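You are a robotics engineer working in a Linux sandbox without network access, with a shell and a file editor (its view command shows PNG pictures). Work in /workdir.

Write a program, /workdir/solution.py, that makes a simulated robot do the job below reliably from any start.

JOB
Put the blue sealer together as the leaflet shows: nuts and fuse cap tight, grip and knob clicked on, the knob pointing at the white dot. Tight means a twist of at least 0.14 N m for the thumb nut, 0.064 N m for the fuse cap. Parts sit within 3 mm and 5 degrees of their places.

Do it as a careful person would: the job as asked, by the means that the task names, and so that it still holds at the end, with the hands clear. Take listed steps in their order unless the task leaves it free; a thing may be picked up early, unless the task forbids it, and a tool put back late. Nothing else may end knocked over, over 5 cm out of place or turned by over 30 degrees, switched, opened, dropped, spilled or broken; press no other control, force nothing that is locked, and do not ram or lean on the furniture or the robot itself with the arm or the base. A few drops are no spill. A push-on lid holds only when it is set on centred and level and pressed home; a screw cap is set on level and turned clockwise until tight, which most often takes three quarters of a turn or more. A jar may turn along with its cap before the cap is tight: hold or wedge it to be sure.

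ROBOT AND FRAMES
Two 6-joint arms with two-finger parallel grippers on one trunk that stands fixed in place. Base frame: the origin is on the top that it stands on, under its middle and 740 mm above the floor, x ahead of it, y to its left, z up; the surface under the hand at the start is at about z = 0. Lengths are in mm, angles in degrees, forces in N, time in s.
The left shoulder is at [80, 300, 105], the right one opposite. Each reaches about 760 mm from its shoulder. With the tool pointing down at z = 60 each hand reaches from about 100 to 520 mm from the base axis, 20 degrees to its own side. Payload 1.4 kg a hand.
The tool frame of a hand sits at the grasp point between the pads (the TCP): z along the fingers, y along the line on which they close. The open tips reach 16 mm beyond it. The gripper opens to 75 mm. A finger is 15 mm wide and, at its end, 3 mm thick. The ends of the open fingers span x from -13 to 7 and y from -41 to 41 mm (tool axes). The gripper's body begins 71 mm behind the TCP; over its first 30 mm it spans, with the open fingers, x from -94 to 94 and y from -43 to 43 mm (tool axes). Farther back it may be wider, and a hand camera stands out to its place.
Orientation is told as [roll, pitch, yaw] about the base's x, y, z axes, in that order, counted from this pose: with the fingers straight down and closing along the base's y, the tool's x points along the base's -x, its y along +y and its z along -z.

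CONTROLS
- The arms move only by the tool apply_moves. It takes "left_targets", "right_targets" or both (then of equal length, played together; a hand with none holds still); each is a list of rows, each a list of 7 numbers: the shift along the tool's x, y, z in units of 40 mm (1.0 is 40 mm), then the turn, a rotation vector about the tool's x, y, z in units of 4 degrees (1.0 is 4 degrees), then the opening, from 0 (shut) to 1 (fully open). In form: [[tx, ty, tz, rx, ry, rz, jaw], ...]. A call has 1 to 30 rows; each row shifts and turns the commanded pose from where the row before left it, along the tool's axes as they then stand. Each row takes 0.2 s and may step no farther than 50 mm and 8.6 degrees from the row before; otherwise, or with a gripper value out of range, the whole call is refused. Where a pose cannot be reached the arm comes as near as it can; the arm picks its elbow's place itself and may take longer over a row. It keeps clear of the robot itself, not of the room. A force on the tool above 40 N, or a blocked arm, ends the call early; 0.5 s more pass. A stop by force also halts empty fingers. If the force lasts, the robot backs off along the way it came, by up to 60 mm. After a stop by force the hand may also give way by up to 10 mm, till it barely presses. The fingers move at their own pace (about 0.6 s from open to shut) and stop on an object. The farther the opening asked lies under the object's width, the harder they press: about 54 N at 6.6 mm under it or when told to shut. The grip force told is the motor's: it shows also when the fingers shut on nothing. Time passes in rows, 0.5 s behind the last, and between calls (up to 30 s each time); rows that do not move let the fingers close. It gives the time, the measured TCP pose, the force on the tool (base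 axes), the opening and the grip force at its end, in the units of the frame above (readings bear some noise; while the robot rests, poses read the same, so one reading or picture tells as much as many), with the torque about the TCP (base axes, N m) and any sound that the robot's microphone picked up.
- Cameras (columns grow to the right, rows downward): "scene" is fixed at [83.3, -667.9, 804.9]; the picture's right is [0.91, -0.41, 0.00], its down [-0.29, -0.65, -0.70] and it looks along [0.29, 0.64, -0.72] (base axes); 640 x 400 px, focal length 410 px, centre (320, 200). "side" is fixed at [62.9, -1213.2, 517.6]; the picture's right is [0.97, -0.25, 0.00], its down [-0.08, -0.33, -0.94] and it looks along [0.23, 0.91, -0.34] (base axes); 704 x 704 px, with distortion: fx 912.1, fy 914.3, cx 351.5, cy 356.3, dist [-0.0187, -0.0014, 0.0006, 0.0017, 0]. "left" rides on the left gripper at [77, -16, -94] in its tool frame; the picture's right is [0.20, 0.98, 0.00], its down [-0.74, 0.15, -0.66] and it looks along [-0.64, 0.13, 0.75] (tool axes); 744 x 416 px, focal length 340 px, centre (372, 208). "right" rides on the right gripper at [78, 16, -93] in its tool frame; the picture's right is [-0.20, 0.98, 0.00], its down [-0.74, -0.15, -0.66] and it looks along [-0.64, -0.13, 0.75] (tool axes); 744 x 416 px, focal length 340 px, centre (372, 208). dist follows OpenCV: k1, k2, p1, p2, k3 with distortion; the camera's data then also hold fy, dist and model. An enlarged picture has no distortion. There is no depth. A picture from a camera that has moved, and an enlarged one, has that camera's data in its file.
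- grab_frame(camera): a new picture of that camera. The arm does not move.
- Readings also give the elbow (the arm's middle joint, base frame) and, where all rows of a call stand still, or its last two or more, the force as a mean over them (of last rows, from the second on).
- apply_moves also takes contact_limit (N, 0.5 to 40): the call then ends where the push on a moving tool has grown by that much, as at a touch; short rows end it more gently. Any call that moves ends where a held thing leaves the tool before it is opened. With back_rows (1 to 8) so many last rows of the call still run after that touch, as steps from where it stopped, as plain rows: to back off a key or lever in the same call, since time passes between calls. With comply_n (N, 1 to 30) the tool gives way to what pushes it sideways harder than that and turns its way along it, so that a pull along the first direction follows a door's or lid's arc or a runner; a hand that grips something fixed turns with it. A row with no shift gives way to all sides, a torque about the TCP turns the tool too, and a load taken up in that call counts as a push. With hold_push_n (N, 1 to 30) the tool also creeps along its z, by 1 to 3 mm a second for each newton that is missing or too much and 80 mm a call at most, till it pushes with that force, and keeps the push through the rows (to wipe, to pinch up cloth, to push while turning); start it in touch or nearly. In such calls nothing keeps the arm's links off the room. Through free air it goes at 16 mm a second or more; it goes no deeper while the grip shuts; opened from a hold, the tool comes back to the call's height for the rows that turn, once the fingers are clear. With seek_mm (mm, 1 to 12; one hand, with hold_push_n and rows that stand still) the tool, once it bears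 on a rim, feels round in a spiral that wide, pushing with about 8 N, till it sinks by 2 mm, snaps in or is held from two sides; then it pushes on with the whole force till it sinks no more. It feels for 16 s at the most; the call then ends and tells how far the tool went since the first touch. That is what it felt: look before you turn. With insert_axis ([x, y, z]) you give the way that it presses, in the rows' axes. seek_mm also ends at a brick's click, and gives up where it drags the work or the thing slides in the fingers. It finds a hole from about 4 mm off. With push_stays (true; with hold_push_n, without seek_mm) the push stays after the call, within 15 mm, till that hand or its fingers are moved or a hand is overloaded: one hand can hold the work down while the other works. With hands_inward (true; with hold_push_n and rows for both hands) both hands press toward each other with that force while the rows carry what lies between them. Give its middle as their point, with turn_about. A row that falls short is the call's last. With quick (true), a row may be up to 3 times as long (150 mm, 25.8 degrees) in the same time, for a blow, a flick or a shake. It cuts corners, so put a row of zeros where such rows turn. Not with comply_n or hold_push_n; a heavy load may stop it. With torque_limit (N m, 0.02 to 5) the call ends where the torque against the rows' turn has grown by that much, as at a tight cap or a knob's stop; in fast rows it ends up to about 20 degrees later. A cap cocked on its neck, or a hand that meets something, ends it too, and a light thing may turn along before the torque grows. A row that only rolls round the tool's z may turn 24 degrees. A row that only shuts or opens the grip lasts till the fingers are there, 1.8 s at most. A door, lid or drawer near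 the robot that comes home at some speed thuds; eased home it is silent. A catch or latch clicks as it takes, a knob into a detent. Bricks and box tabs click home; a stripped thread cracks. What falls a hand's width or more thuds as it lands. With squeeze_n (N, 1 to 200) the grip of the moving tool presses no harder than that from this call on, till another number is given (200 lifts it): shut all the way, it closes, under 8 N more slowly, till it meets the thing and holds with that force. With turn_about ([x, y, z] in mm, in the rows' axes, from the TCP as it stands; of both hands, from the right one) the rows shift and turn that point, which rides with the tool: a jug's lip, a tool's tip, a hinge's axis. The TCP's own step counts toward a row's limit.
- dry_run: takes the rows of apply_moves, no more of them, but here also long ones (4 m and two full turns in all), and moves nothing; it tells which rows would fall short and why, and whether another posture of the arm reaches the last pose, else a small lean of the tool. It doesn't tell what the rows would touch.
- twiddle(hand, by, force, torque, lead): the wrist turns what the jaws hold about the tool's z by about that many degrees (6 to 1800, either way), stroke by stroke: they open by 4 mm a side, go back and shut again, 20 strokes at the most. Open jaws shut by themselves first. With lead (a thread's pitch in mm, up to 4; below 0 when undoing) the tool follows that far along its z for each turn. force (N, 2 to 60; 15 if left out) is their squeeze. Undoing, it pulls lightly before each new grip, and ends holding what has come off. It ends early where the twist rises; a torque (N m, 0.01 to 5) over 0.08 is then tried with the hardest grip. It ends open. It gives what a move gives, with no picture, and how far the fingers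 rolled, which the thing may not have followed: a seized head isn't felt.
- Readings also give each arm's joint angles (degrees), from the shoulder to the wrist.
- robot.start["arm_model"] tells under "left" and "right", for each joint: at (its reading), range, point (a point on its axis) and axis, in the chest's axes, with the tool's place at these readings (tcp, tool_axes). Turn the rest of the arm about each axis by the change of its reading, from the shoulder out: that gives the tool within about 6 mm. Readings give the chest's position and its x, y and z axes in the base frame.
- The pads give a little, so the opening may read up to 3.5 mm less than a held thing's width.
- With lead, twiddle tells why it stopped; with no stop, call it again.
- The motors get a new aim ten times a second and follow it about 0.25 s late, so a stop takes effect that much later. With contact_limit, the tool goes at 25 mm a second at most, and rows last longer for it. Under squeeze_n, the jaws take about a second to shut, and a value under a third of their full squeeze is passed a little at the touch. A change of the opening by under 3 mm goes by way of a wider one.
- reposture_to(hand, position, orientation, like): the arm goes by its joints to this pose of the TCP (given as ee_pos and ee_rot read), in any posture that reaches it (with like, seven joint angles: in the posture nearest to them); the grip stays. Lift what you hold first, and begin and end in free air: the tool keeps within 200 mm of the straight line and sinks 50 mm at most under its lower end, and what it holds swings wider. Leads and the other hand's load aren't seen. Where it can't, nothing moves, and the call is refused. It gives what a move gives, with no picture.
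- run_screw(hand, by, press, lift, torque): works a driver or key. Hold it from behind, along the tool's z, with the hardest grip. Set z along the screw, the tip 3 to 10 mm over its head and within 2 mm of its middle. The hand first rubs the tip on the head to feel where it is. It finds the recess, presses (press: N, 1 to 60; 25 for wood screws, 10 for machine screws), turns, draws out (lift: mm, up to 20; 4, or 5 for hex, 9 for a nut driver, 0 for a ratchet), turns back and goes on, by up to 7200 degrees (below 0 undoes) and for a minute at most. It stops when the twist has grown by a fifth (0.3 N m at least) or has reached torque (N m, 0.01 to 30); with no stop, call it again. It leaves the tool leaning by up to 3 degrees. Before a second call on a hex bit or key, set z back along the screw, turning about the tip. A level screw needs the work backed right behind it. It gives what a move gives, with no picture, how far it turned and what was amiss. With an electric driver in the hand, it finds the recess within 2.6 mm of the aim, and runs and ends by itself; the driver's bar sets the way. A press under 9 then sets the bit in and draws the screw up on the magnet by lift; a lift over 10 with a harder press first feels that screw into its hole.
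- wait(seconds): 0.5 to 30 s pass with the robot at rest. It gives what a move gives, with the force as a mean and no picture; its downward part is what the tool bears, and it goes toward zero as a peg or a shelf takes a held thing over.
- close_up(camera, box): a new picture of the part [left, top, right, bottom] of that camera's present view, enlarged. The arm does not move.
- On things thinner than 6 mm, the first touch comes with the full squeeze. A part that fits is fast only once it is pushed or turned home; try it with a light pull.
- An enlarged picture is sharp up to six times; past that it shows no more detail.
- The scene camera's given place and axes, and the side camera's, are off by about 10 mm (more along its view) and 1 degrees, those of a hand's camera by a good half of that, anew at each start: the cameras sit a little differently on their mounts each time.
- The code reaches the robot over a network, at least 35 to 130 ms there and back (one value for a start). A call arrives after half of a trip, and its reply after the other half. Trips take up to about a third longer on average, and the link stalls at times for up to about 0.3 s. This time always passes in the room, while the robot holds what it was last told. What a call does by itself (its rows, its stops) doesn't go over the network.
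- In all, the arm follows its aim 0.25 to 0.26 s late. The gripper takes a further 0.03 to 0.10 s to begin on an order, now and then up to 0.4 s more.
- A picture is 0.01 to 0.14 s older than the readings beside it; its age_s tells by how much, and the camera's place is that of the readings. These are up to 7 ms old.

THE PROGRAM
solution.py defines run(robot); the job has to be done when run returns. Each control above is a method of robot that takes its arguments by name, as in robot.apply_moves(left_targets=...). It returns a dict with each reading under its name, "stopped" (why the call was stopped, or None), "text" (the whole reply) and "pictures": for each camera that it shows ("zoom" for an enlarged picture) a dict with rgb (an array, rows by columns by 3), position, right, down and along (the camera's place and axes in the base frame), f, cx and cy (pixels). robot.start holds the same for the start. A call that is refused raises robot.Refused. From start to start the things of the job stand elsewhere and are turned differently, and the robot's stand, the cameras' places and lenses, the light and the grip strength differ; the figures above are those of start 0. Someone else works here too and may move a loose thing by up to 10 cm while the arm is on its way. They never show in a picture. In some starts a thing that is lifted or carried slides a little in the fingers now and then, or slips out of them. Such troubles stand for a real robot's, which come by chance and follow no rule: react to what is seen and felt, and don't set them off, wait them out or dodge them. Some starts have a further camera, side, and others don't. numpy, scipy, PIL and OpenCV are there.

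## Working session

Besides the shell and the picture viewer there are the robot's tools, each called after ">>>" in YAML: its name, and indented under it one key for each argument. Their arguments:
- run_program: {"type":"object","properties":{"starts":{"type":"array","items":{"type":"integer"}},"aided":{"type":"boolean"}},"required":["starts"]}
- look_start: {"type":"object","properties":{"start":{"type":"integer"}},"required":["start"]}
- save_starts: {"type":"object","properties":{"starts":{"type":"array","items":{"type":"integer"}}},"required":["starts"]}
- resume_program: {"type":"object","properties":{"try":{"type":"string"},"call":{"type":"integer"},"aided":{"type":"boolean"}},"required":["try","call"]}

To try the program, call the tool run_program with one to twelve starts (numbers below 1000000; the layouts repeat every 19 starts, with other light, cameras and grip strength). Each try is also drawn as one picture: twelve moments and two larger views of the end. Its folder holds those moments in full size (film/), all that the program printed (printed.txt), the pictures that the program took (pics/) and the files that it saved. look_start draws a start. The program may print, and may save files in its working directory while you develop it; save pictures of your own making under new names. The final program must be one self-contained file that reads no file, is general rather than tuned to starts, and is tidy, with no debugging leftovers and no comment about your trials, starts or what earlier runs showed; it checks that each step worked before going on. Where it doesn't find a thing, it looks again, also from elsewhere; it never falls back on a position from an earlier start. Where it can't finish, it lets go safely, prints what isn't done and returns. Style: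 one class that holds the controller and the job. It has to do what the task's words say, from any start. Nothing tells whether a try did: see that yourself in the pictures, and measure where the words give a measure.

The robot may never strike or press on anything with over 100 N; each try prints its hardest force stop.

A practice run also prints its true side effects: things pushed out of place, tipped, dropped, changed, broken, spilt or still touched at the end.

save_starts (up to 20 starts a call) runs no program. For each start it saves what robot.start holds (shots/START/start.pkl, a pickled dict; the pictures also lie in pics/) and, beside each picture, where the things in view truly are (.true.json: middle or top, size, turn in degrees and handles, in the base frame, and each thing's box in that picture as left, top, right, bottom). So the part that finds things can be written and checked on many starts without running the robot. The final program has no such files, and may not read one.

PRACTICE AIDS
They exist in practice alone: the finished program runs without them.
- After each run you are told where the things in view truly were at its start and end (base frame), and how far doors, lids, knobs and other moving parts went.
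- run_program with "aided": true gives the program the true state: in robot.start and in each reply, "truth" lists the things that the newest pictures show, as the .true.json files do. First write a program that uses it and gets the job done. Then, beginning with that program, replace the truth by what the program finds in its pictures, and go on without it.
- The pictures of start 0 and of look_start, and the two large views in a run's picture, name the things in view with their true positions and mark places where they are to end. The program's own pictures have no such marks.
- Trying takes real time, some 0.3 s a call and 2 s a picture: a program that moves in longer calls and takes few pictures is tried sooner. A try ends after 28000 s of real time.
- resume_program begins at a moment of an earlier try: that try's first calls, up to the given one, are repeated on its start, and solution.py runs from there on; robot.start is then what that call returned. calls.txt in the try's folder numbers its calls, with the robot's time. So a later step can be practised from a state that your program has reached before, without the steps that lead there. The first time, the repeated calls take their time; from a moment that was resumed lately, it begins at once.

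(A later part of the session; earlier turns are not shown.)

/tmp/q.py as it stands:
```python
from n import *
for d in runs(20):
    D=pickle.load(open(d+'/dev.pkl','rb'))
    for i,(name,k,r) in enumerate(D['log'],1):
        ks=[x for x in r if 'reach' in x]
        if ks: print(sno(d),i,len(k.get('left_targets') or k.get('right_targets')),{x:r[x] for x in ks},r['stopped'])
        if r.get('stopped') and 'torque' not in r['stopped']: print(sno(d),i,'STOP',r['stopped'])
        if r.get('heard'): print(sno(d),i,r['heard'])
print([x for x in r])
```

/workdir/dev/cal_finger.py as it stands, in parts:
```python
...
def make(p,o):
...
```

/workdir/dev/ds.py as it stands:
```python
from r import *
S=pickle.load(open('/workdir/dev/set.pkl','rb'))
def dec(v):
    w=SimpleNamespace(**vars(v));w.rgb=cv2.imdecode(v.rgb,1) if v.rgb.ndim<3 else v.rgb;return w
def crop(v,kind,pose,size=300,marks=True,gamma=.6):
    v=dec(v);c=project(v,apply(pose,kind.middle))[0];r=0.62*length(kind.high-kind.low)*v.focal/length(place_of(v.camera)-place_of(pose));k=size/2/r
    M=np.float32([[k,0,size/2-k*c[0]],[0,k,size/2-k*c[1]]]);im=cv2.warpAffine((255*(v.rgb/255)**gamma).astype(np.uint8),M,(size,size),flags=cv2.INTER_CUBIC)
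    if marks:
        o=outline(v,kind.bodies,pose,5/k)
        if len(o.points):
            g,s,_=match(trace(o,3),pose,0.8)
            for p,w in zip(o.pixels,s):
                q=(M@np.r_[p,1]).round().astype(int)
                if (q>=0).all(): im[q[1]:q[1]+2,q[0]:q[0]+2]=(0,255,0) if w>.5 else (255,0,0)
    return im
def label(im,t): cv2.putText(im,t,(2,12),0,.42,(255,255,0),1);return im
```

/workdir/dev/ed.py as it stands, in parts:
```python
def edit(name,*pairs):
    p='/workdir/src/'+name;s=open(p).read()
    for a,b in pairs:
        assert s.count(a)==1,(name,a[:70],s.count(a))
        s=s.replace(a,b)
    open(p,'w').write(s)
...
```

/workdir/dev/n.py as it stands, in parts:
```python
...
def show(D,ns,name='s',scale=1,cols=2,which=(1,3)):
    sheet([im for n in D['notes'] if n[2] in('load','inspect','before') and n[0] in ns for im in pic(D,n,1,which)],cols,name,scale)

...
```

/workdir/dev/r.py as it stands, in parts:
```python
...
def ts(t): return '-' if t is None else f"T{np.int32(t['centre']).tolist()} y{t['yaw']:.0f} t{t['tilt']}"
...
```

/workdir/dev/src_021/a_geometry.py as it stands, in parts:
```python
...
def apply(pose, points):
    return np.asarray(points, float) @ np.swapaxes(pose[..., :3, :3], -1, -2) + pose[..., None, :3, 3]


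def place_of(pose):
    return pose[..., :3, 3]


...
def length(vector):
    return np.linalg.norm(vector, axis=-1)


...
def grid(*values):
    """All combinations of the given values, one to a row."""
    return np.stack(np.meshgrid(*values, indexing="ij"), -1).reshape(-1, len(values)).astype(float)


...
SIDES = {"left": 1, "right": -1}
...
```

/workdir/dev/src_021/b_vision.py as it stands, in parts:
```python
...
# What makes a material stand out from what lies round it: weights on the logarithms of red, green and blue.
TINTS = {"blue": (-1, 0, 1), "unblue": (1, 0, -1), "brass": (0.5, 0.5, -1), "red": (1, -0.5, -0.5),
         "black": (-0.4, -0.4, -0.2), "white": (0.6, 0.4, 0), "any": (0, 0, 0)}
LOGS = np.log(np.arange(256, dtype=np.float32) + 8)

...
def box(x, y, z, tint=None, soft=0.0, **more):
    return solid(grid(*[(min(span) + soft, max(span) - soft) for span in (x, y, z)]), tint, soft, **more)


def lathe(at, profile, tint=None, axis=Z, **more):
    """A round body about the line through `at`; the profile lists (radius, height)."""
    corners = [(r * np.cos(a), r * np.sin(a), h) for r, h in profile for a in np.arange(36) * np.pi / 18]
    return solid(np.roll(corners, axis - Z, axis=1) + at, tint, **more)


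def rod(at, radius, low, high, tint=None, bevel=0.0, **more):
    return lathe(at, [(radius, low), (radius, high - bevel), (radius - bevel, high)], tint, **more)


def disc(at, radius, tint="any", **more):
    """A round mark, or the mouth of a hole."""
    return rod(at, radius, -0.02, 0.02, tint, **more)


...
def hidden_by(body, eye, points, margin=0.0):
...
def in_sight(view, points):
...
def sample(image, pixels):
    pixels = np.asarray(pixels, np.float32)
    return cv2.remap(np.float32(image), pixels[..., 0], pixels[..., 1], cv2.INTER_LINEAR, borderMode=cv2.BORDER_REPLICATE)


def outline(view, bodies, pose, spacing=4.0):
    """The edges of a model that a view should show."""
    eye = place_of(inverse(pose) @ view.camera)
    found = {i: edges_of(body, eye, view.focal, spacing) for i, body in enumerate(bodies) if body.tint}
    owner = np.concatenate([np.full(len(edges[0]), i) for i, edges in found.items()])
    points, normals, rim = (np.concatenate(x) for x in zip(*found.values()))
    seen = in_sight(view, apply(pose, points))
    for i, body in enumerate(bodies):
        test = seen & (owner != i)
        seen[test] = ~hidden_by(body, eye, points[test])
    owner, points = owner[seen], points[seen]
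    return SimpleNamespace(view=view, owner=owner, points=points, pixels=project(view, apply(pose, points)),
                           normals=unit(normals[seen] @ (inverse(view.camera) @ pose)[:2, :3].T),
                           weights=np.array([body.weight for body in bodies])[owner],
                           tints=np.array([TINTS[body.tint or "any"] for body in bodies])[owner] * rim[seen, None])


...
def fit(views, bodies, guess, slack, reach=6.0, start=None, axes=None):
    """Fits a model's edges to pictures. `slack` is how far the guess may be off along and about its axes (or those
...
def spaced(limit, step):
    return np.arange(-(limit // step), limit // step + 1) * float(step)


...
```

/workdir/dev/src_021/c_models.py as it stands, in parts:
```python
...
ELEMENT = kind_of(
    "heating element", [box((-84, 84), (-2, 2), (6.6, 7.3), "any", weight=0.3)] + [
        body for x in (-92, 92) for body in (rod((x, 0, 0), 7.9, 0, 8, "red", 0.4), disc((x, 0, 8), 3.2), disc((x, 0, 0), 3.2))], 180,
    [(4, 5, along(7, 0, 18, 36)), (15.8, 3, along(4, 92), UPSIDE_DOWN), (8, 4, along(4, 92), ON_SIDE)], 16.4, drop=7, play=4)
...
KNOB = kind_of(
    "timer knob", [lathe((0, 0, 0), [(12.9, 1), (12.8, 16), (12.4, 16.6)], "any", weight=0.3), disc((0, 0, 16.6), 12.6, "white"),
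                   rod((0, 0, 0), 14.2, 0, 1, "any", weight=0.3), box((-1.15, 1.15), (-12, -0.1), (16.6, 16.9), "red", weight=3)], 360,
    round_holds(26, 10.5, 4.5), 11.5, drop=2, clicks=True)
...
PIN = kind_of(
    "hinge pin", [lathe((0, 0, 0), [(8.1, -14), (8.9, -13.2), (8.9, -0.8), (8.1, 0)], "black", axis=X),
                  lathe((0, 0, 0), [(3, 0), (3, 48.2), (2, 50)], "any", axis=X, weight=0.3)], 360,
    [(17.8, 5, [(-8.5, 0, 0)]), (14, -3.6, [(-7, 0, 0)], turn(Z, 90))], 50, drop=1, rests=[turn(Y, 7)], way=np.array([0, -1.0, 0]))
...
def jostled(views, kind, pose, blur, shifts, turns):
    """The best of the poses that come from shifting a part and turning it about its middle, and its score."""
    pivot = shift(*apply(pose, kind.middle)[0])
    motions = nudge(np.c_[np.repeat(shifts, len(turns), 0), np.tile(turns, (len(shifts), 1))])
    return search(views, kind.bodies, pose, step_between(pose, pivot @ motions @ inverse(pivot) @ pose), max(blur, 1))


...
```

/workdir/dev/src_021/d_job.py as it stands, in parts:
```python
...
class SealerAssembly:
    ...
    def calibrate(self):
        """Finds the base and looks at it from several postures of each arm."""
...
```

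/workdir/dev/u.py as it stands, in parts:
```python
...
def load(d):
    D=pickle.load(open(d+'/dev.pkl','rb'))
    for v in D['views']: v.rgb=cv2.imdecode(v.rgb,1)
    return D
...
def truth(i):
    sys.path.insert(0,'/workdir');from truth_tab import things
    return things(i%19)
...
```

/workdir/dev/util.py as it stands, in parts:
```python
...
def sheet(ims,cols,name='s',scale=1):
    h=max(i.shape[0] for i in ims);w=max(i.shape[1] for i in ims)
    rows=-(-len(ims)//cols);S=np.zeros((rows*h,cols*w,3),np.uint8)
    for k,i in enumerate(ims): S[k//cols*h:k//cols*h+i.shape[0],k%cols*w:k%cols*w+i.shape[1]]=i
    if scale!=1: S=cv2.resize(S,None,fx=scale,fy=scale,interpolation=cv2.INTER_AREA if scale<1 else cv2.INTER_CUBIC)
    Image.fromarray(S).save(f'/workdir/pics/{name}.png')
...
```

View /workdir/pics/s.png

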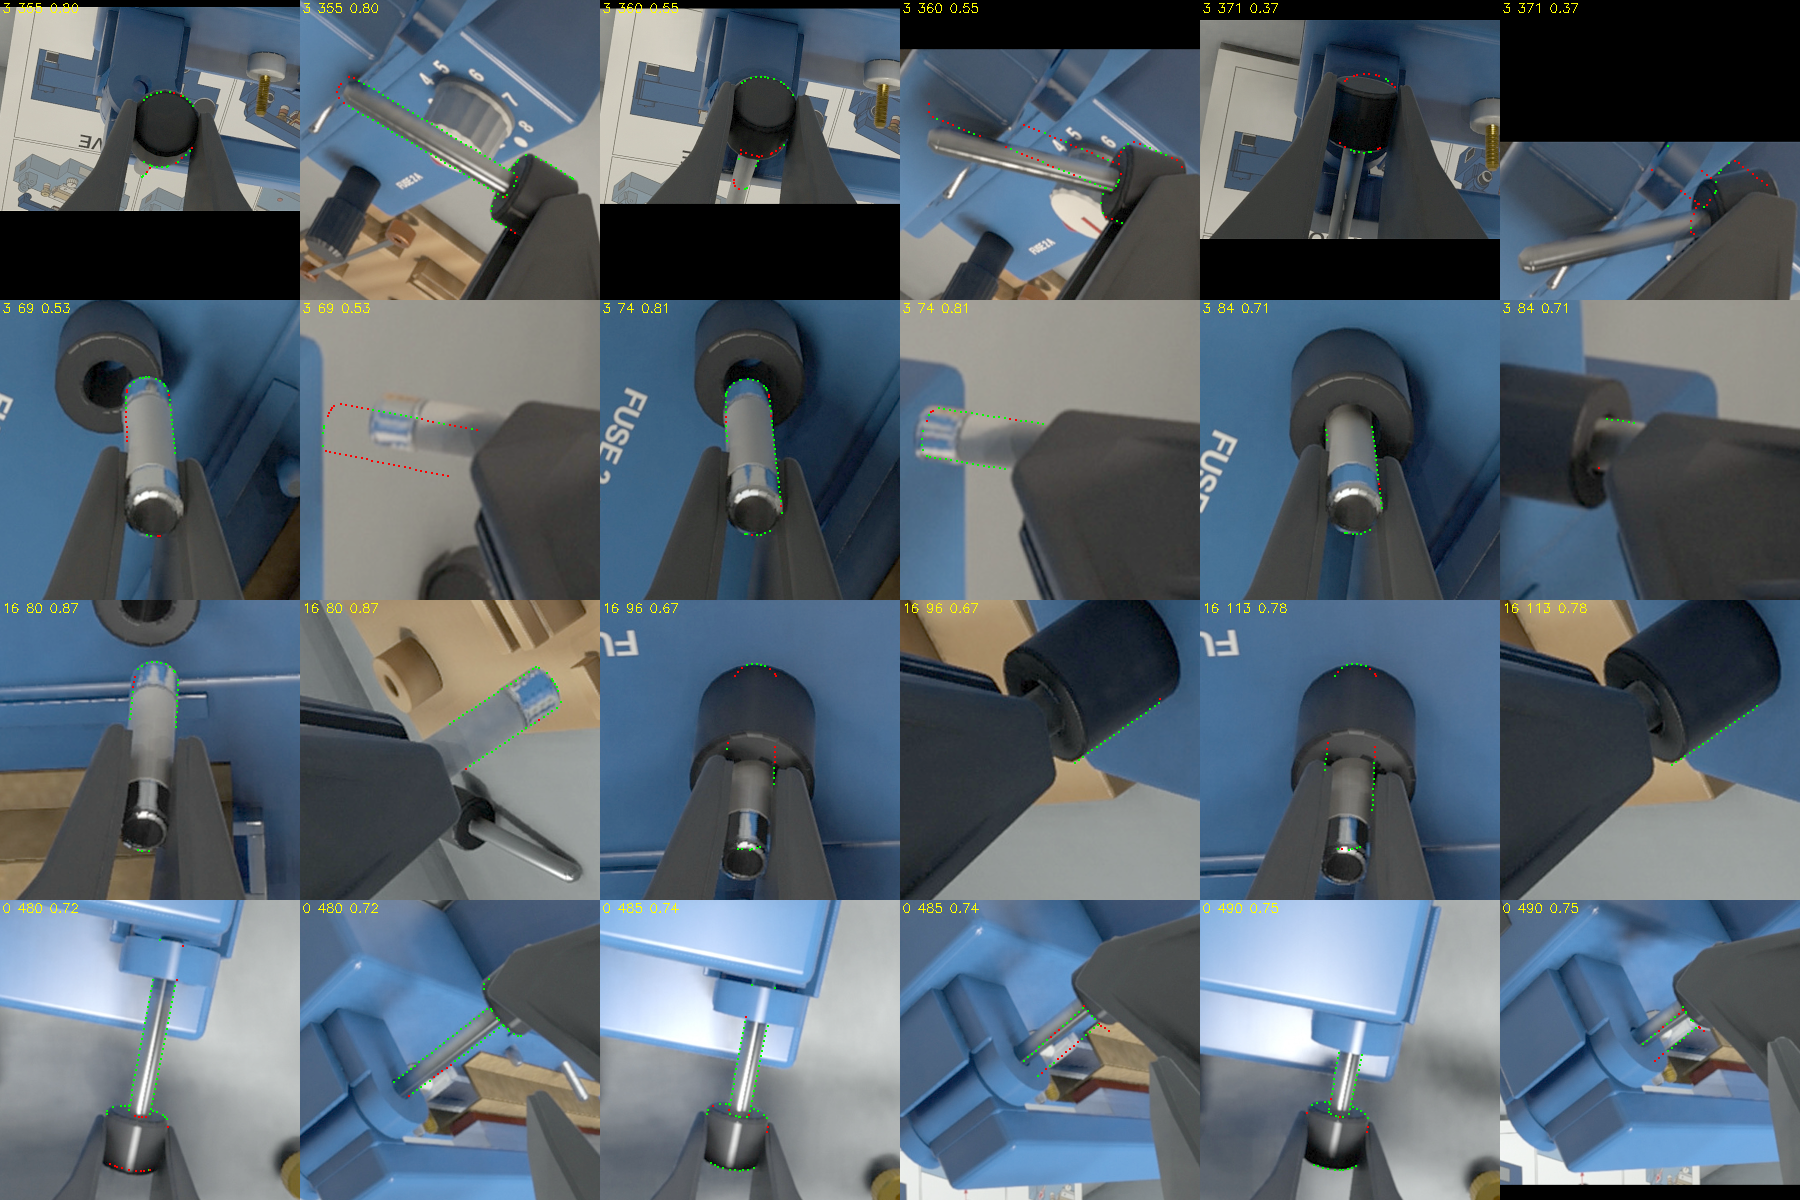

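```bash
cd /workdir/dev; export OMP_NUM_THREADS=1; cat > t5.py <<'E'
from r import *
seen={}
for t in truth(0)+truth(18): seen.setdefault(t['name'],t)
for n,t in seen.items(): print(n,t['size'],{k:v for k,v in t.items() if k not in('name','size','centre','yaw','box','tilt')})
E
python t5.py | cut -c1-200; ls ../runs/021_start5; sed -n 1,200p ../runs/021_start5/printed.txt | head -30
```

```text
sealer base [290.0, 128.0, 90.0] {'foot_top_z': [0.0, 90.0]}
insulating bar [140.0, 14.0, 14.0] {'foot_top_z': [0.0, 14.0]}
heating element [200.0, 16.0, 8.0] {'foot_top_z': [14.0, 22.0]}
strip cover [136.0, 41.0, 17.0] {'foot_top_z': [0.0, 17.0]}
clamp strip [130.0, 20.0, 8.0] {'foot_top_z': [0.0, 8.0]}
fuse [6.0, 6.0, 32.0] {'foot_top_z': [8.0, 40.0]}
pressure arm [286.0, 28.0, 46.0] {'foot_top_z': [0.0, 46.0]}
hinge pin [18.0, 64.0, 18.0] {'foot_top_z': [-6.0, 20.0]}
thumb nut [22.0, 21.0, 18.0] {'foot_top_z': [0.0, 18.0]}
fuse cap [20.0, 20.0, 22.0] {'foot_top_z': [0.0, 22.0]}
timer knob [27.0, 27.0, 17.0] {'foot_top_z': [0.0, 17.0]}
palm grip [40.0, 40.0, 26.0] {'foot_top_z': [0.0, 26.0]}
parts board [200.0, 110.0, 24.0] {'foot_top_z': [0.0, 24.0]}
calls.txt
dev.pkl
film
film.png
pics
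printed.txt
solution.py
== strip cover True 76 12
== fuse True 130 5
== timer knob True 191 6
== fuse cap True 317 8
== pressure arm True 365 8
== hinge pin True 470 16
== palm grip True 546 6
sim 546 cpu 61 real 921 {'apply_moves': 543, 'close_up': 138, 'grab_frame': 142} calls 445
```

```bash
cd /workdir/dev; export OMP_NUM_THREADS=1; cat > t5.py <<'E'
from ds import *
def pin(p,key=None):
    return [lathe((0,0,0),[(p['r']-p['b'],-p['h']),(p['r'],-p['h']+p['b']),(p['r'],-0.5),(p['r']-.5,0)],'black',axis=X),lathe((0,0,0),[(p['s'],0),(p['s'],p['l']-2),(1.5,p['l'])],'any',axis=X)]
E=[e for e in S if e['kind']=='hinge pin' and e['off']<9 and e['score']>.6 and e['what'] in('before','examined')]
G=[[[dec(v) for v in e['views']],e['pose'],e['pose']] for e in E]
p=calibrate(pin,dict(r=8.9,h=14,b=.8,s=3,l=49),['r','h','b','s','l'],G,reach=(12,8,5,3),slack=(5,5,5,5,2,5))
ims=[]
K=SimpleNamespace(**{**vars(PIN),'bodies':pin(p)})
for g in G[:12]: ims.append(crop(g[0][0],K,g[1],450))
sheet(ims[:8],4,'s',1)
E
python t5.py
```

```text
r=8.91(0.05) h=14.90(0.10) b=0.52(0.12) s=3.01(0.02) l=48.18(0.26)
scores [0.8 0.9 0.9 0.9 0.9 0.8 0.9 0.7 0.9 0.8 0.8 0.8 0.9 0.9 0.9 0.9 0.9 0.9 0.9]
```

View /workdir/pics/s.png

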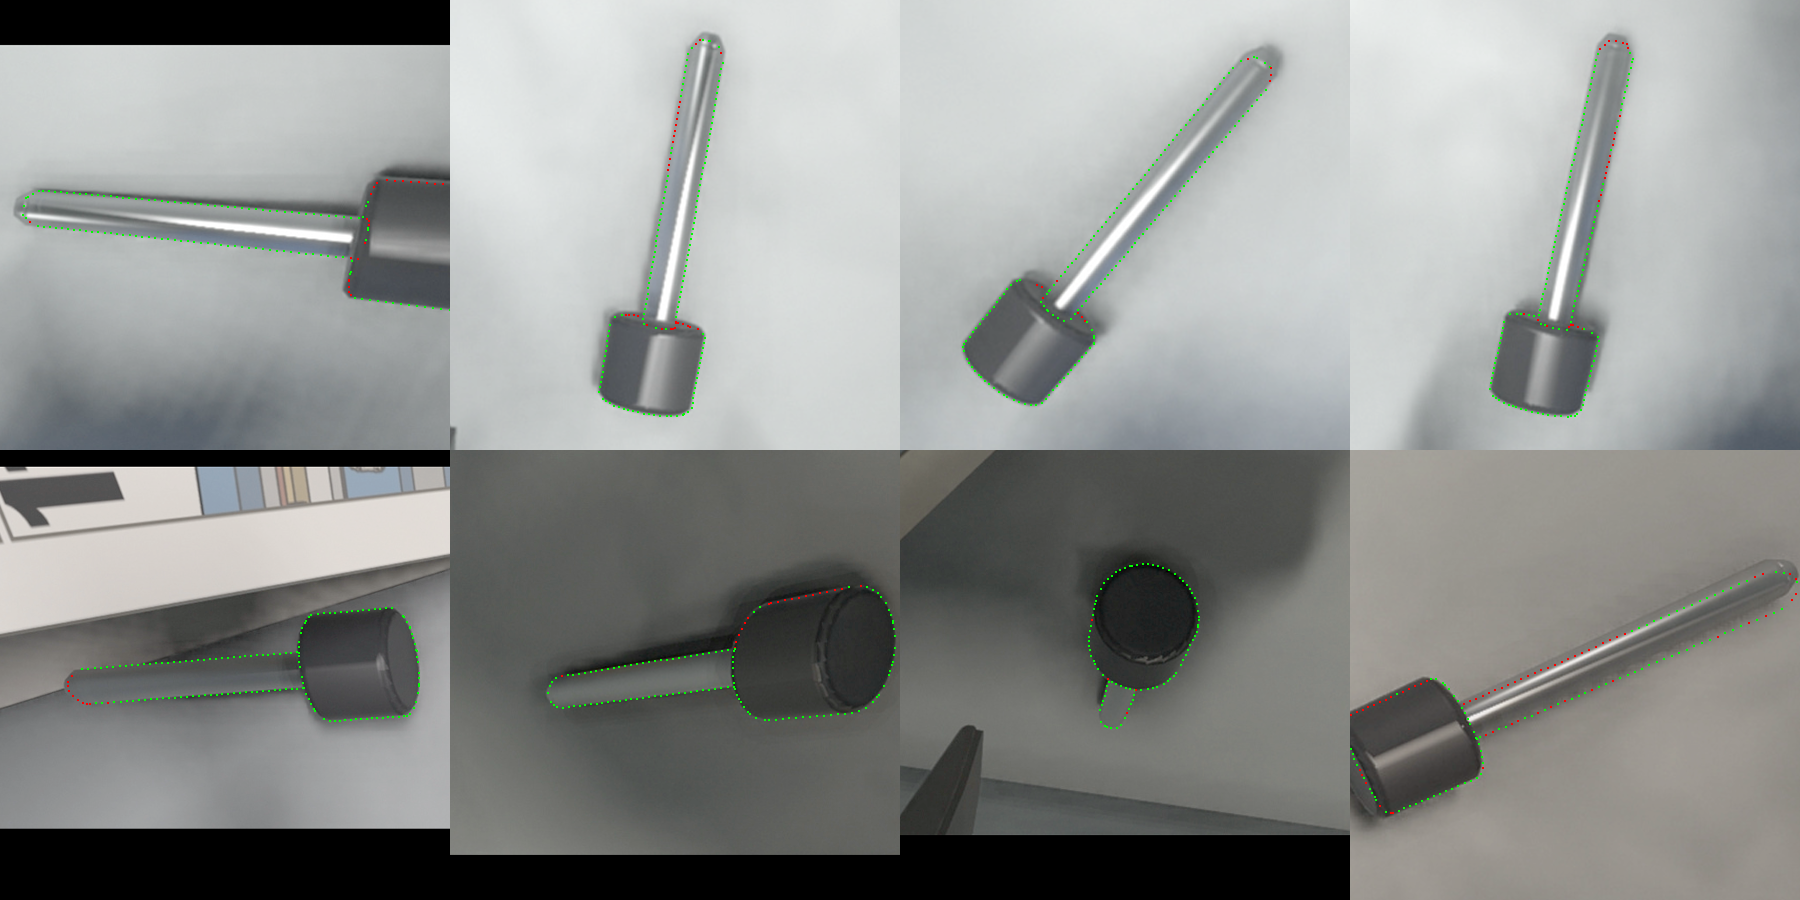

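```bash
cd /workdir/dev; export OMP_NUM_THREADS=1; cat > t5.py <<'E'
from ds import *
ims=[]
for e in S:
    if e['kind'] in('timer knob','fuse','palm grip','thumb nut') and e['what']=='fallen':
        print(e['start'],e['n'],e['kind'],round(e['score'],2),round(e['off']),ts(e['truth']))
        if e['off']<30: ims+=[label(crop(v,KINDS[e['kind']],e['pose']),f"{e['start']} {e['n']} {e['score']:.2f}") for v in e['views']]
E=[e for e in S if e['kind']=='timer knob' and e['what']=='before' and e['off']<12]
ims+=[label(crop(e['views'][0],KNOB,e['pose']),f"{e['start']} {e['n']} {e['score']:.2f}") for e in E[:4]]
sheet(ims[:24],6,'s',1)
E
python t5.py
```

```text
0 723 palm grip 0.59 3 T[234, -277, 13] y-39 t0
10 161 timer knob 0.42 151 T[361, -35, 13] y32 t88
10 182 timer knob 0.34 144 T[361, -35, 13] y32 t88
10 194 timer knob 0.31 334 T[361, -35, 13] y32 t88
10 202 timer knob 0.13 435 T[361, -35, 13] y32 t88
10 518 palm grip 0.59 4 T[118, 2, 13] y145 t0
10 551 palm grip 0.63 4 T[239, -9, 13] y-22 t180
12 109 thumb nut 0.82 0 T[315, 73, 9] y118 t0
13 86 fuse 0.62 193 T[254, 304, 6] y120 t80
13 120 timer knob 0.33 89 T[423, -48, 13] y6 t90
13 132 timer knob 0.37 32 T[423, -48, 13] y6 t90
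13 139 timer knob 0.39 13 T[423, -48, 13] y6 t90
15 83 fuse 0.42 87 T[385, 261, 66] y127 t0
15 99 fuse 0.52 82 T[385, 261, 66] y127 t0
15 115 fuse 0.32 71 T[385, 261, 66] y127 t0
15 123 fuse 0.49 172 T[385, 261, 66] y127 t0
15 140 fuse 0.58 139 T[385, 261, 66] y127 t0
15 181 timer knob 0.46 2 T[381, 156, 63] y-145 t88
15 214 timer knob 0.57 2 T[364, 12, 13] y-164 t88
```

View /workdir/pics/s.png

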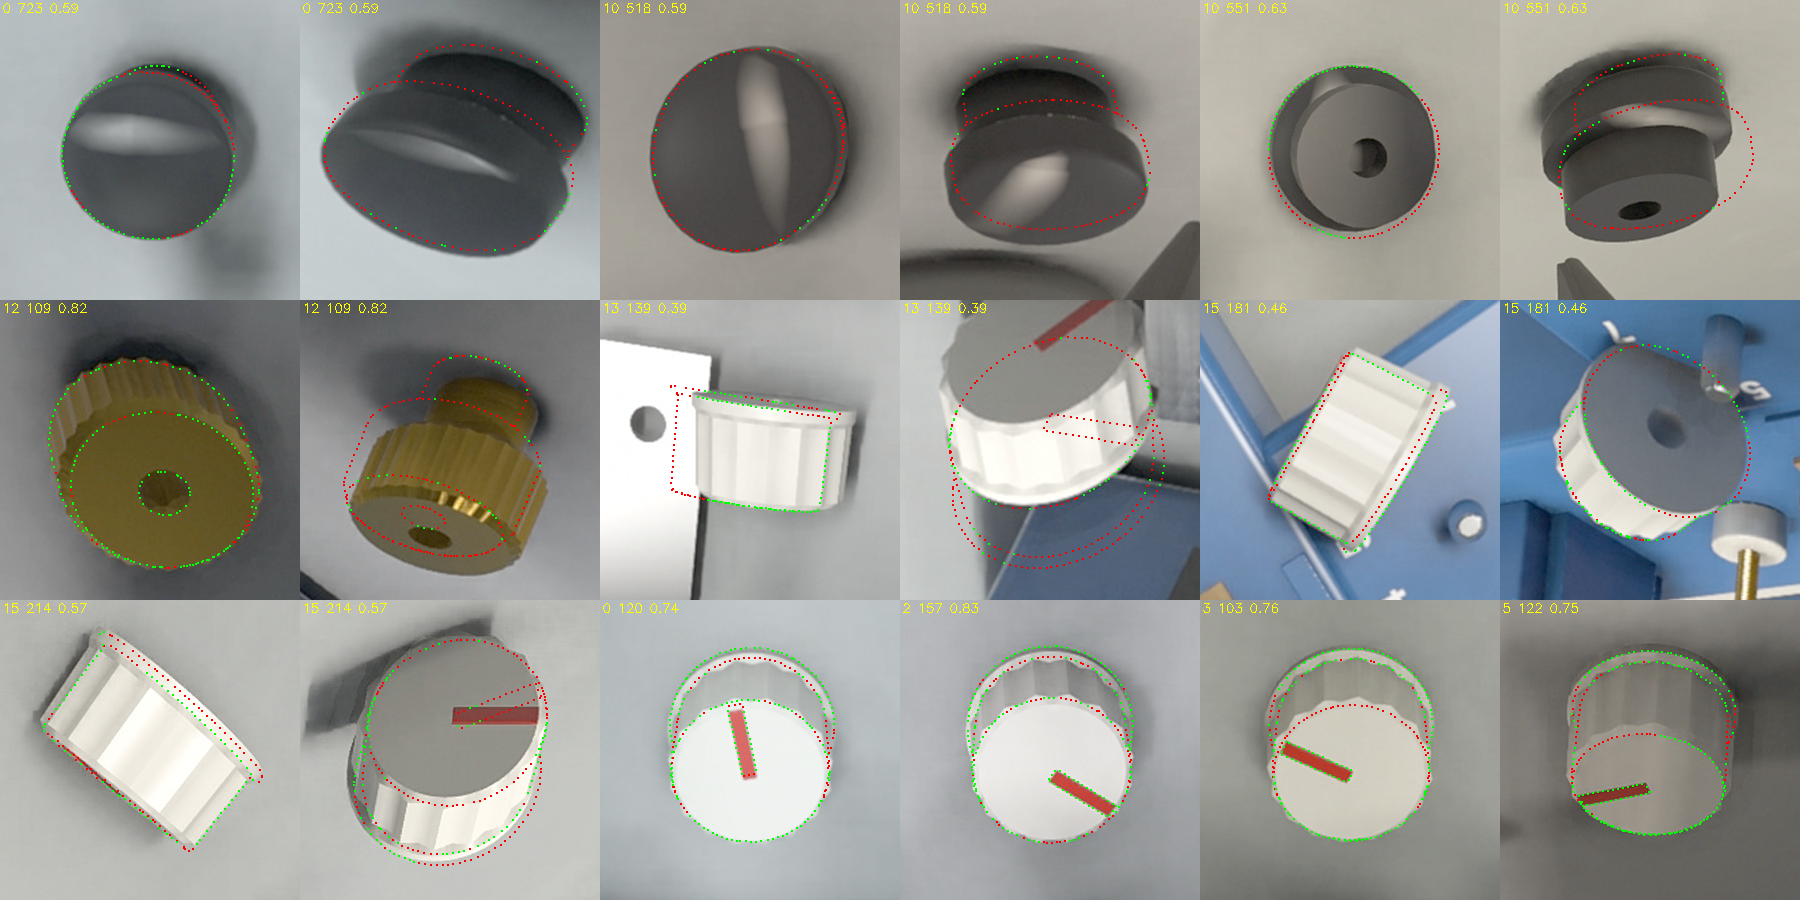

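```bash
cd /workdir/dev; export OMP_NUM_THREADS=1; cat > t5.py <<'E'
from ds import *
G={}
def grey(st,h):
    if (st,h) not in G:
        D=pickle.load(open(f'/workdir/runs/021_start{st}/dev.pkl','rb'))
        for hh in SIDES: G[st,hh]=np.median(LOGS[np.asarray(D['start']['pictures'][hh]['rgb'])].reshape(-1,3)@M,0)
    return G[st,h]
M=np.array([(1/3,1/3,1/3),(1,-1,0),(0,-1,1)]).T
R={};T=[]
for e in S:
    if e['off']>9 or e['score']<.5 or e['what']=='load': continue
    kind=KINDS[e['kind']]
    for v in e['views']:
        v=dec(v);o=outline(v,kind.bodies[:1] if kind is not ELEMENT else kind.bodies[1::3],e['pose'])
        if len(o.points)<10: continue
        px=v.focal/length(place_of(v.camera)-place_of(e['pose']))
        c=np.log(sample(v.rgb,(o.pixels-2.5*px*o.normals)[None])[0]+8)@M-grey(e['start'],v.hand)
        R.setdefault((e['kind'],e['what']=='inspect'),[]).append(np.median(c,0))
        if e['what']=='examined': T.append(np.median(LOGS[v.rgb].reshape(-1,3)@M,0)-grey(e['start'],v.hand))
np.set_printoptions(precision=2)
for k,r in sorted(R.items()): r=np.array(r);print(k,len(r),'min',r.min(0),'med',np.median(r,0),'max',r.max(0))
T=np.array(T);print('table',np.percentile(T,[5,50,95],axis=0));print(np.array(list(G.values())).T)
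E
python t5.py
```

```text
('clamp strip', False) 13 min [-0.38 -0.05 -0.02] med [-0.04 -0.01  0.  ] max [0.21 0.01 0.04]
('clamp strip', True) 4 min [-0.31 -0.04 -0.01] med [-0.01 -0.02  0.02] max [0.18 0.01 0.05]
('fuse', False) 5 min [-0.19 -0.02 -0.17] med [ 0.09  0.11 -0.11] max [0.27 0.14 0.01]
('fuse', True) 10 min [-1.04 -0.11 -0.01] med [-0.12 -0.01  0.02] max [0.2  0.03 0.15]
('fuse cap', False) 31 min [-1.36 -0.06  0.  ] med [-0.79 -0.02  0.02] max [-0.16  0.03  0.07]
('fuse cap', True) 20 min [-1.29 -0.15  0.  ] med [-0.61 -0.01  0.04] max [-0.31  0.03  0.25]
('heating element', False) 12 min [-1.1   0.28 -0.53] med [-0.7   0.47 -0.45] max [ 0.2   0.61 -0.13]
('heating element', True) 2 min [-0.84  0.32 -0.33] med [-0.82  0.34 -0.28] max [-0.81  0.36 -0.23]
('hinge pin', False) 31 min [-1.52 -0.04 -0.05] med [-0.91  0.02  0.03] max [-0.35  0.08  0.06]
('hinge pin', True) 2 min [-0.97 -0.08  0.08] med [-0.94 -0.06  0.08] max [-0.91 -0.04  0.09]
('insulating bar', False) 11 min [-0.62  0.26 -0.41] med [-0.18  0.46 -0.23] max [ 0.32  0.63 -0.08]
('insulating bar', True) 4 min [-0.6   0.54 -0.45] med [-0.42  0.6  -0.39] max [-0.27  0.63 -0.34]
('palm grip', False) 21 min [-1.16 -0.03  0.  ] med [-0.75 -0.01  0.03] max [-0.35  0.02  0.06]
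('palm grip', True) 4 min [-1.   -0.03  0.02] med [-0.86 -0.01  0.03] max [-0.54  0.04  0.08]
('pressure arm', False) 26 min [-0.89 -0.58  0.27] med [-0.19 -0.44  0.42] max [ 0.29 -0.19  0.45]
('pressure arm', True) 38 min [-0.65 -0.62  0.36] med [-0.25 -0.48  0.44] max [ 0.3  -0.3   0.51]
('strip cover', False) 25 min [-0.95  0.23 -0.47] med [-0.46  0.24 -0.44] max [ 0.12  0.27 -0.4 ]
('strip cover', True) 22 min [-1.05  0.17 -0.45] med [-0.48  0.23 -0.4 ] max [ 0.18  0.26 -0.31]
('thumb nut', False) 24 min [-1.4   0.19 -1.06] med [-0.83  0.21 -0.97] max [-0.25  0.28 -0.68]
('thumb nut', True) 14 min [-0.93  0.14 -1.09] med [-0.63  0.21 -0.99] max [-0.37  0.27 -0.6 ]
('timer knob', False) 22 min [-0.29 -0.1  -0.06] med [ 0.62  0.03 -0.04] max [1.1  0.05 0.14]
('timer knob', True) 10 min [-0.22 -0.05 -0.06] med [ 0.05 -0.02  0.01] max [0.73 0.04 0.11]
table [[-0.07 -0.01 -0.02]
 [ 0.34  0.   -0.01]
 [ 0.73  0.02  0.02]]
[[ 4.49  4.71  4.57  4.63  4.2   4.55  4.2   4.57  4.33  4.64  4.35  4.59  4.41  4.6   4.53  4.67  4.4   4.64  4.37  4.62  4.28  4.53  4.61  4.78]
 [-0.03 -0.06  0.   -0.01 -0.02  0.08  0.03  0.07 -0.03  0.06 -0.04  0.04  0.04  0.07  0.    0.   -0.04 -0.01 -0.01  0.02 -0.03  0.    0.03 -0.02]
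 [-0.02  0.01  0.01  0.02 -0.05 -0.14 -0.05 -0.11  0.03 -0.04  0.   -0.07 -0.06 -0.13  0.02  0.    0.   -0.03 -0.02 -0.07  0.   -0.05 -0.05 -0.05]]
```

```bash
cd /workdir/dev; cat ed.py build.py; cat fake.py | head -80; cat q.py t3.py | head -80
```

```text
def edit(name,*pairs):
    p='/workdir/src/'+name;s=open(p).read()
    for a,b in pairs:
        assert s.count(a)==1,(name,a[:70],s.count(a))
        s=s.replace(a,b)
    open(p,'w').write(s)
def between(name,a,b):
    s=open('/workdir/src/'+name).read();i=s.index(a);return s[i:s.index(b,i+1)] if b else s[i:]
import glob,sys
src=''.join(open(f).read() for f in sorted(glob.glob('/workdir/src/[a-y]_*.py')))
open('/workdir/dev/lib.py','w').write(src)
if len(sys.argv)>1:
    open('/workdir/solution.py','w').write(src if sys.argv[1]=='final' else src+'\n\n'+open(sys.argv[1]).read())
"""kinematic stand-in for smoke tests: python fake.py START  (runs /workdir/solution.py)"""
import sys,pickle,runpy,os,numpy as np,cv2
from scipy.spatial import ConvexHull
sys.path.insert(0,'/workdir/dev')
from lib import *
from p1 import ideal
from u import start
COL={'blue':(30,80,160),'unblue':(90,90,90),'brass':(170,120,30),'red':(170,50,30),'black':(18,18,18),'white':(235,235,230),'any':(190,190,195),None:(30,30,30)}
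def faces(b):
    if not hasattr(b,'F'):
        c=b.middle+(b.corners-b.middle)*(b.half/np.maximum(b.half-b.soft,1e-3));H=ConvexHull(c);b.F=(c,H.equations)
    return b.F
DROPS=os.environ.get('DROPS','').split(',')
class Fake:
    class Refused(Exception): pass
    def __init__(s,i):
        s.w=ideal(i);s.start=dict(start(i));s.q={h:read_joints(s.start,h) for h in SIDES};s.aim={h:read_tool(s.start,h) for h in SIDES}
        s.jaw=dict.fromkeys(SIDES,75.);s.held=dict.fromkeys(SIDES);s.t=0;s.rng=np.random.default_rng(i);s.mount=dict(s.w.mount)
    def tool(s,h): return tool_at(ROOTS[h],s.q[h])
    def reply(s,**k):
        r=dict(time=s.t,stopped=None,text='',pictures={})
        for h in SIDES:
            T=s.tool(h);r[h+'_ee_pos']=place_of(T).tolist();r[h+'_ee_rot']=Rotation.from_matrix((T@DOWN)[:3,:3]).as_euler('xyz',degrees=True).tolist()
            r[h+'_grip_width']=s.jaw[h];r[h+'_grasp_force']=0;r[h+'_wrist_force']=[0,0,0];r[h+'_torque']=[0,0,0]
        return {**r,**k}
    def settle(s,p,tumble=False):
        for k,g in STEPS:
            if k is p.kind and not tumble:
                G=s.w.base@g@k.turns;d=step_between(G,p.pose);j=np.argmin(length(d[:,3:]))
                if length(np.cross(place_of(inverse(s.w.base)@p.pose)-place_of(g),k.way))<4 and length(d[j,:3])<30:
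                    p.pose=G[j]
                    if k is FUSE or k.twist: p.pose=s.w.base@shift(z=k.drop)@inverse(s.w.base)@p.pose
                    return
        R=p.kind.rests;r=R[s.rng.integers(len(R))] if tumble else max(R,key=lambda r:r[2,:3]@p.pose[2,:3])
        M=p.pose@inverse(r);p.pose=shift(*p.pose[:2,3])@turn(Z,yaw_of(M))@r
        if tumble: p.pose=shift(*s.rng.normal(size=2)*20)@p.pose;print('FAKE drop',p.kind.name,r[2,:3].round(1),place_of(p.pose).round())
    def apply_moves(s,left_targets=None,right_targets=None,**k):
        for h,rows in (('left',left_targets),('right',right_targets)):
            for r in rows or []:
                st=np.array(r[:6])*[40,40,40,4,4,4]
                if len(rows)>30 or length(st[:3])>50*(1+2*('quick' in k)) or length(st[3:])>8.6*(1+2*('quick' in k)) or not 0<=r[6]<=1: raise s.Refused('row')
                s.aim[h]=s.aim[h]@nudge(st);low=apply(s.aim[h],grid((-4.7,3.8),(-s.jaw[h]/2-1,s.jaw[h]/2+1),[TIP]))[:,2].min()
                c=joints_for(ROOTS[h],shift(z=max(0,-low))@s.aim[h]);s.t+=.2
                if np.isfinite(c).all(): s.q[h]=np.clip(s.q[h],c-FRICTION,c+FRICTION) if low>0 else c
                T=s.tool(h);j=r[6]*75
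                if s.held[h]: s.held[h][0].pose=T@s.held[h][1]
                if s.held[h] and j>s.held[h][2]:
                    if not (s.held[OTHER[h]] and s.held[OTHER[h]][0] is s.held[h][0]): s.settle(s.held[h][0])
                    s.held[h]=None
                if s.held[h] and T[2,3]>70 and s.held[h][0].kind.name in DROPS and s.w.gaps(place_of(T)[None]*[1,1,0],0,s.w.parts,False)[0]>50:
                    DROPS.remove(s.held[h][0].kind.name);s.settle(s.held[h][0],True);s.held[h]=None
                if not s.held[h]:
                    s.jaw[h]=j
                    for p in s.w.parts:
                        L=inverse(p.pose)@T;l=apply(L,[[0,0,14]])[0];G=p.kind.turns[:,None]@p.kind.squared
                        if not ((l>p.kind.low-4).all() and (l<p.kind.high+4).all()) or j>5: continue
                        d=np.linalg.norm((G-L)[...,:3,:]*[20,20,20,1],axis=(2,3));a,b=np.unravel_index(d.argmin(),d.shape);w=p.kind.widths[b]
                        if w<=s.prev(h):
                            I=between_pads(inverse(T)@p.pose,G[a,b]);s.held[h]=(p,I,w);s.jaw[h]=w-1;p.pose=T@I
                setattr(s,'p'+h,s.jaw[h])
        s.t+=.5;r=s.reply();h='left' if left_targets else 'right'
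        if 'torque_limit' in k:
            s.nt=getattr(s,'nt',0)+1
            if s.nt%2==0: r['stopped']='the torque grew';s.aim[h]=s.tool(h)
        if s.held[h]:
            p=s.held[h][0];r[h+'_torque']=[0,0,.4]
            if any(kk is p.kind and length(place_of(s.w.base@g)-place_of(p.pose))<2 for kk,g in STEPS): r['heard']='snap'
        return r
    def prev(s,h): return getattr(s,'p'+h,75)
    def wait(s,seconds): return s.reply()
    def grab_frame(s,camera): return s.reply(pictures={camera:s.render(camera,(0,0,744,416))})
    def close_up(s,camera,box): return s.reply(pictures={'zoom':s.render(camera,box)})
    def render(s,h,box):
        p=s.start['pictures'][h];z=744/(box[2]-box[0]);f=p['f']*z;cx,cy=(p['cx']-box[0])*z,(p['cy']-box[1])*z
        cam=s.tool(h)@s.mount[h];im=np.full((416,744,3),110,np.float32);zb=np.full((416,744),1e9,np.float32)
        things=[(BASE,s.w.base),(hand_bodies(s.jaw[h]),s.tool(h))]+[(b[:1] if b is LEAFLET else b,q) for b,q in s.w.fixtures]+[(q.kind.bodies,q.pose) for q in s.w.parts]+[(WALL,shift(0,s.w.limits[1,1]))]
        for bodies,pose in things:
            L=inverse(cam)@pose;B=inverse(L)
            for b in bodies:
                c,eq=faces(b);P=apply(L,c)
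from n import *
D=pickle.load(open(runs(20)[0]+'/dev.pkl','rb'))
for i,(name,k,r) in enumerate(D['log'],1):
    if r.get('stopped') and i>1:
        h='right' if 'left_targets' in k else 'left'
        print(i,h,D['log'][i-2][2].get(h+'_ee_pos'),r[h+'_ee_pos'],D['log'][i][2].get(h+'_ee_pos'),r['stopped'][:60])
D=pickle.load(open([d for d in runs(20) if sno(d)==16][0]+'/dev.pkl','rb'))
calls(D,230,240)
print([ (n,[x for x in r if 'ee_pos' in x]) for n,k,r in D['log'][:14]])
for d in runs(20):
    D=pickle.load(open(d+'/dev.pkl','rb'))
    aim={h:read_tool(D['start'],h) for h in SIDES};out=[]
    for i,(name,k,r) in enumerate(D['log'],1):
        if name!='apply_moves': continue
        h='left' if 'left_targets' in k else 'right'
        for row in k[h+'_targets']: aim[h]=aim[h]@nudge(np.array(row[:6])*[40,40,40,4,4,4])
        if r['stopped']: aim[h]=read_tool(r,h)
        if sno(d) in(13,16) and (i<12 or 228<i<245): print(sno(d),i,h,step_between(aim[h],read_tool(r,h)))
        out.append(length(step_between(aim[h],read_tool(r,h))))
    print(sno(d),np.percentile(out,[50,90,99]))
from u import *
import lib
class R: start=start(5)
s=SealerAssembly(R)
P=[p for p in pics(rundir(6)[0])[22:27:2]+pics(rundir(5)[0])+pics(rundir(7)[0])[18:] if p['f']<400]
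ims=[];f0=lib.fit;L=[]
def f1(views,b,g,*a): r=f0(views,b,g,*a);L.append((g,r));return r
lib.fit=f1
for p in [P[i] for i in (0,1,3,9,10,15)]:
    h=min(SIDES,key=lambda h:length(place_of(tool_at(h,read_joints(p['r'],h)))-p['position']))
    v=make_view(p,campose(p));v.blockers=[(hand_bodies(75),v.camera@inverse(s.mount[h]),5)];L.clear()
    B=s.locate_base(v)
    for g,(x,sc) in L: print(step_between(SAME,g),step_between(SAME,x),round(sc,2))
    print()
    ims.append(overlay(v,[(BASE,max(L,key=lambda t:t[1][1])[1][0])]))
sheet(ims,2,'s',1)
```

```bash
cd /workdir/dev; export OMP_NUM_THREADS=1; cat > e1.py <<'E'
from ed import *
edit('b_vision.py',
('''TINTS = {"blue": (-1, 0, 1), "unblue": (1, 0, -1), "brass": (0.5, 0.5, -1), "red": (1, -0.5, -0.5),
         "black": (-0.4, -0.4, -0.2), "white": (0.6, 0.4, 0), "any": (0, 0, 0)}
''','''TINTS = {"blue": (-1, 0, 1), "unblue": (1, 0, -1), "brass": (0.5, 0.5, -1), "tan": (0.5, 0.5, -1), "red": (1, -0.5, -0.5),
         "black": (-0.4, -0.4, -0.2), "white": (0.6, 0.4, 0), "grey": (0, 0, 0), "any": (0, 0, 0), None: (0, 0, 0)}
# The materials' own colours: the logarithms of red and of blue over green.
HUES = {"blue": (-0.45, 0.43), "brass": (0.21, -0.92), "tan": (0.24, -0.42), "red": (0.48, -0.35), "black": (0, 0), "grey": (0, 0)}
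'''),
('''    seen = in_sight(view, apply(pose, points))
    for i, body in enumerate(bodies):
        test = seen & (owner != i)
        seen[test] = ~hidden_by(body, eye, points[test])
    owner, points = owner[seen], points[seen]
''','''    seen, tints = in_sight(view, apply(pose, points)), np.array([TINTS[body.tint] for body in bodies])[owner] * rim[:, None]
    behind = eye + 3 * (points + 0.5 * normals - eye)
    for i, body in enumerate(bodies):
        test = seen & (owner != i)
        alike = (tints[test] @ TINTS[body.tint] > 0) & (tints[test] == TINTS[body.tint]).all(1)
        seen[test] = ~hidden_by(body, eye, np.where(alike[:, None], behind[test], points[test]))
    owner, points = owner[seen], points[seen]
'''),
('''    """The edges of a model that a view should show."""''','''    """The edges of a model that a view should show: not those that are hidden or lie against their own material."""'''),
('''                           weights=np.array([body.weight for body in bodies])[owner],
                           tints=np.array([TINTS[body.tint or "any"] for body in bodies])[owner] * rim[seen, None])''',
'''                           weights=np.array([body.weight for body in bodies])[owner], tints=tints[seen], rim=rim[seen])'''))
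E
python e1.py && python build.py && cat > t5.py <<'E'
from ds import *
def grip(p,key=None):
    return [lathe((0,0,0),[(p['r0'],p['z0']),(p['r1'],p['z1']),(p['r2'],p['z2']),(p['r3'],23.5),(p['r4'],25.2),(1,26)],'black'),rod((0,0,0),p['s'],0,p['z0'],'black')]
def knob(p,key=None):
    return [lathe((0,0,0),[(p['r'],2),(p['t'],p['h'])],'any'),disc((0,0,p['h']),p['t']-.1,'any'),rod((0,0,0),p['f'],0,p['fh'],'any',creases=True),box((-1.15,1.15),(-12,-.1),(p['h'],p['h']+.3),'red',weight=3)]
def fuse(p,key=None):
    return [rod((0,0,0),p['b'],1,31,'any')]+[lathe((0,0,0),[(p['r']-.5,a),(p['r'],a+.6*k),(p['r'],a+p['c']*k)],'any',creases=True) for a,k in((0,1),(32,-1))]
from sq import Q
ims=[]
for name,make,par,free in(('palm grip',grip,dict(r0=19.3,z0=13,r1=19.85,z1=15,r2=19.85,z2=20,r3=16.5,r4=8,s=15.3),['r0','z0','r1','r2','z2','r3','r4','s']),
    ('timer knob',knob,dict(r=12.8,t=12.7,h=16.7,f=13.9,fh=2),['r','t','h','f','fh']),('fuse',fuse,dict(b=2.85,r=3,c=6),['b','r','c'])):
    kind=KINDS[name];K=SimpleNamespace(**{**vars(kind),'bodies':make(par)});G=[]
    for e in S:
        if e['kind']==name and e['off']<12 and e['score']>.45:
            for v in e['views']:
                v=dec(v);px=v.focal/length(place_of(v.camera)-place_of(e['pose']))
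                if len(outline(v,K.bodies,e['pose']).points)<40: continue
                p=jostled([v],K,e['pose'],.5*px,grid(*[spaced(5,1)]*3),np.zeros((1,3)))[0];p,sc=fit([v],K.bodies,p,(3,3,3,2,2,4),6)
                if sc>.55: G.append([[v],p,p])
    print(name,len(G));p=calibrate(make,par,free,G,reach=(6,4,3),slack=(3,3,3,2,2,4),prior=.7)
    K.bodies=make(p);ims+=[crop(g[0][0],K,g[1]) for g in G[::len(G)//6][:6]]
sheet(ims,6,'s',1)
E
python t5.py | grep -v "^ 0\|scores"
```

```text
palm grip 47
r0=19.21(0.05) z0=13.44(0.09) r1=19.62(0.03) r2=19.56(0.04) z2=20.72(0.08) r3=16.88(0.10) r4=8.09(0.45) s=15.44(0.04)
 1.  0.6 0.9 0.9 0.9]
timer knob 76
r=12.90(0.02) t=12.73(0.02) h=16.35(0.03) f=14.16(0.02) fh=1.92(0.02)
fuse 46
b=2.99(0.01) r=3.00(0.01) c=5.88(0.03)
```

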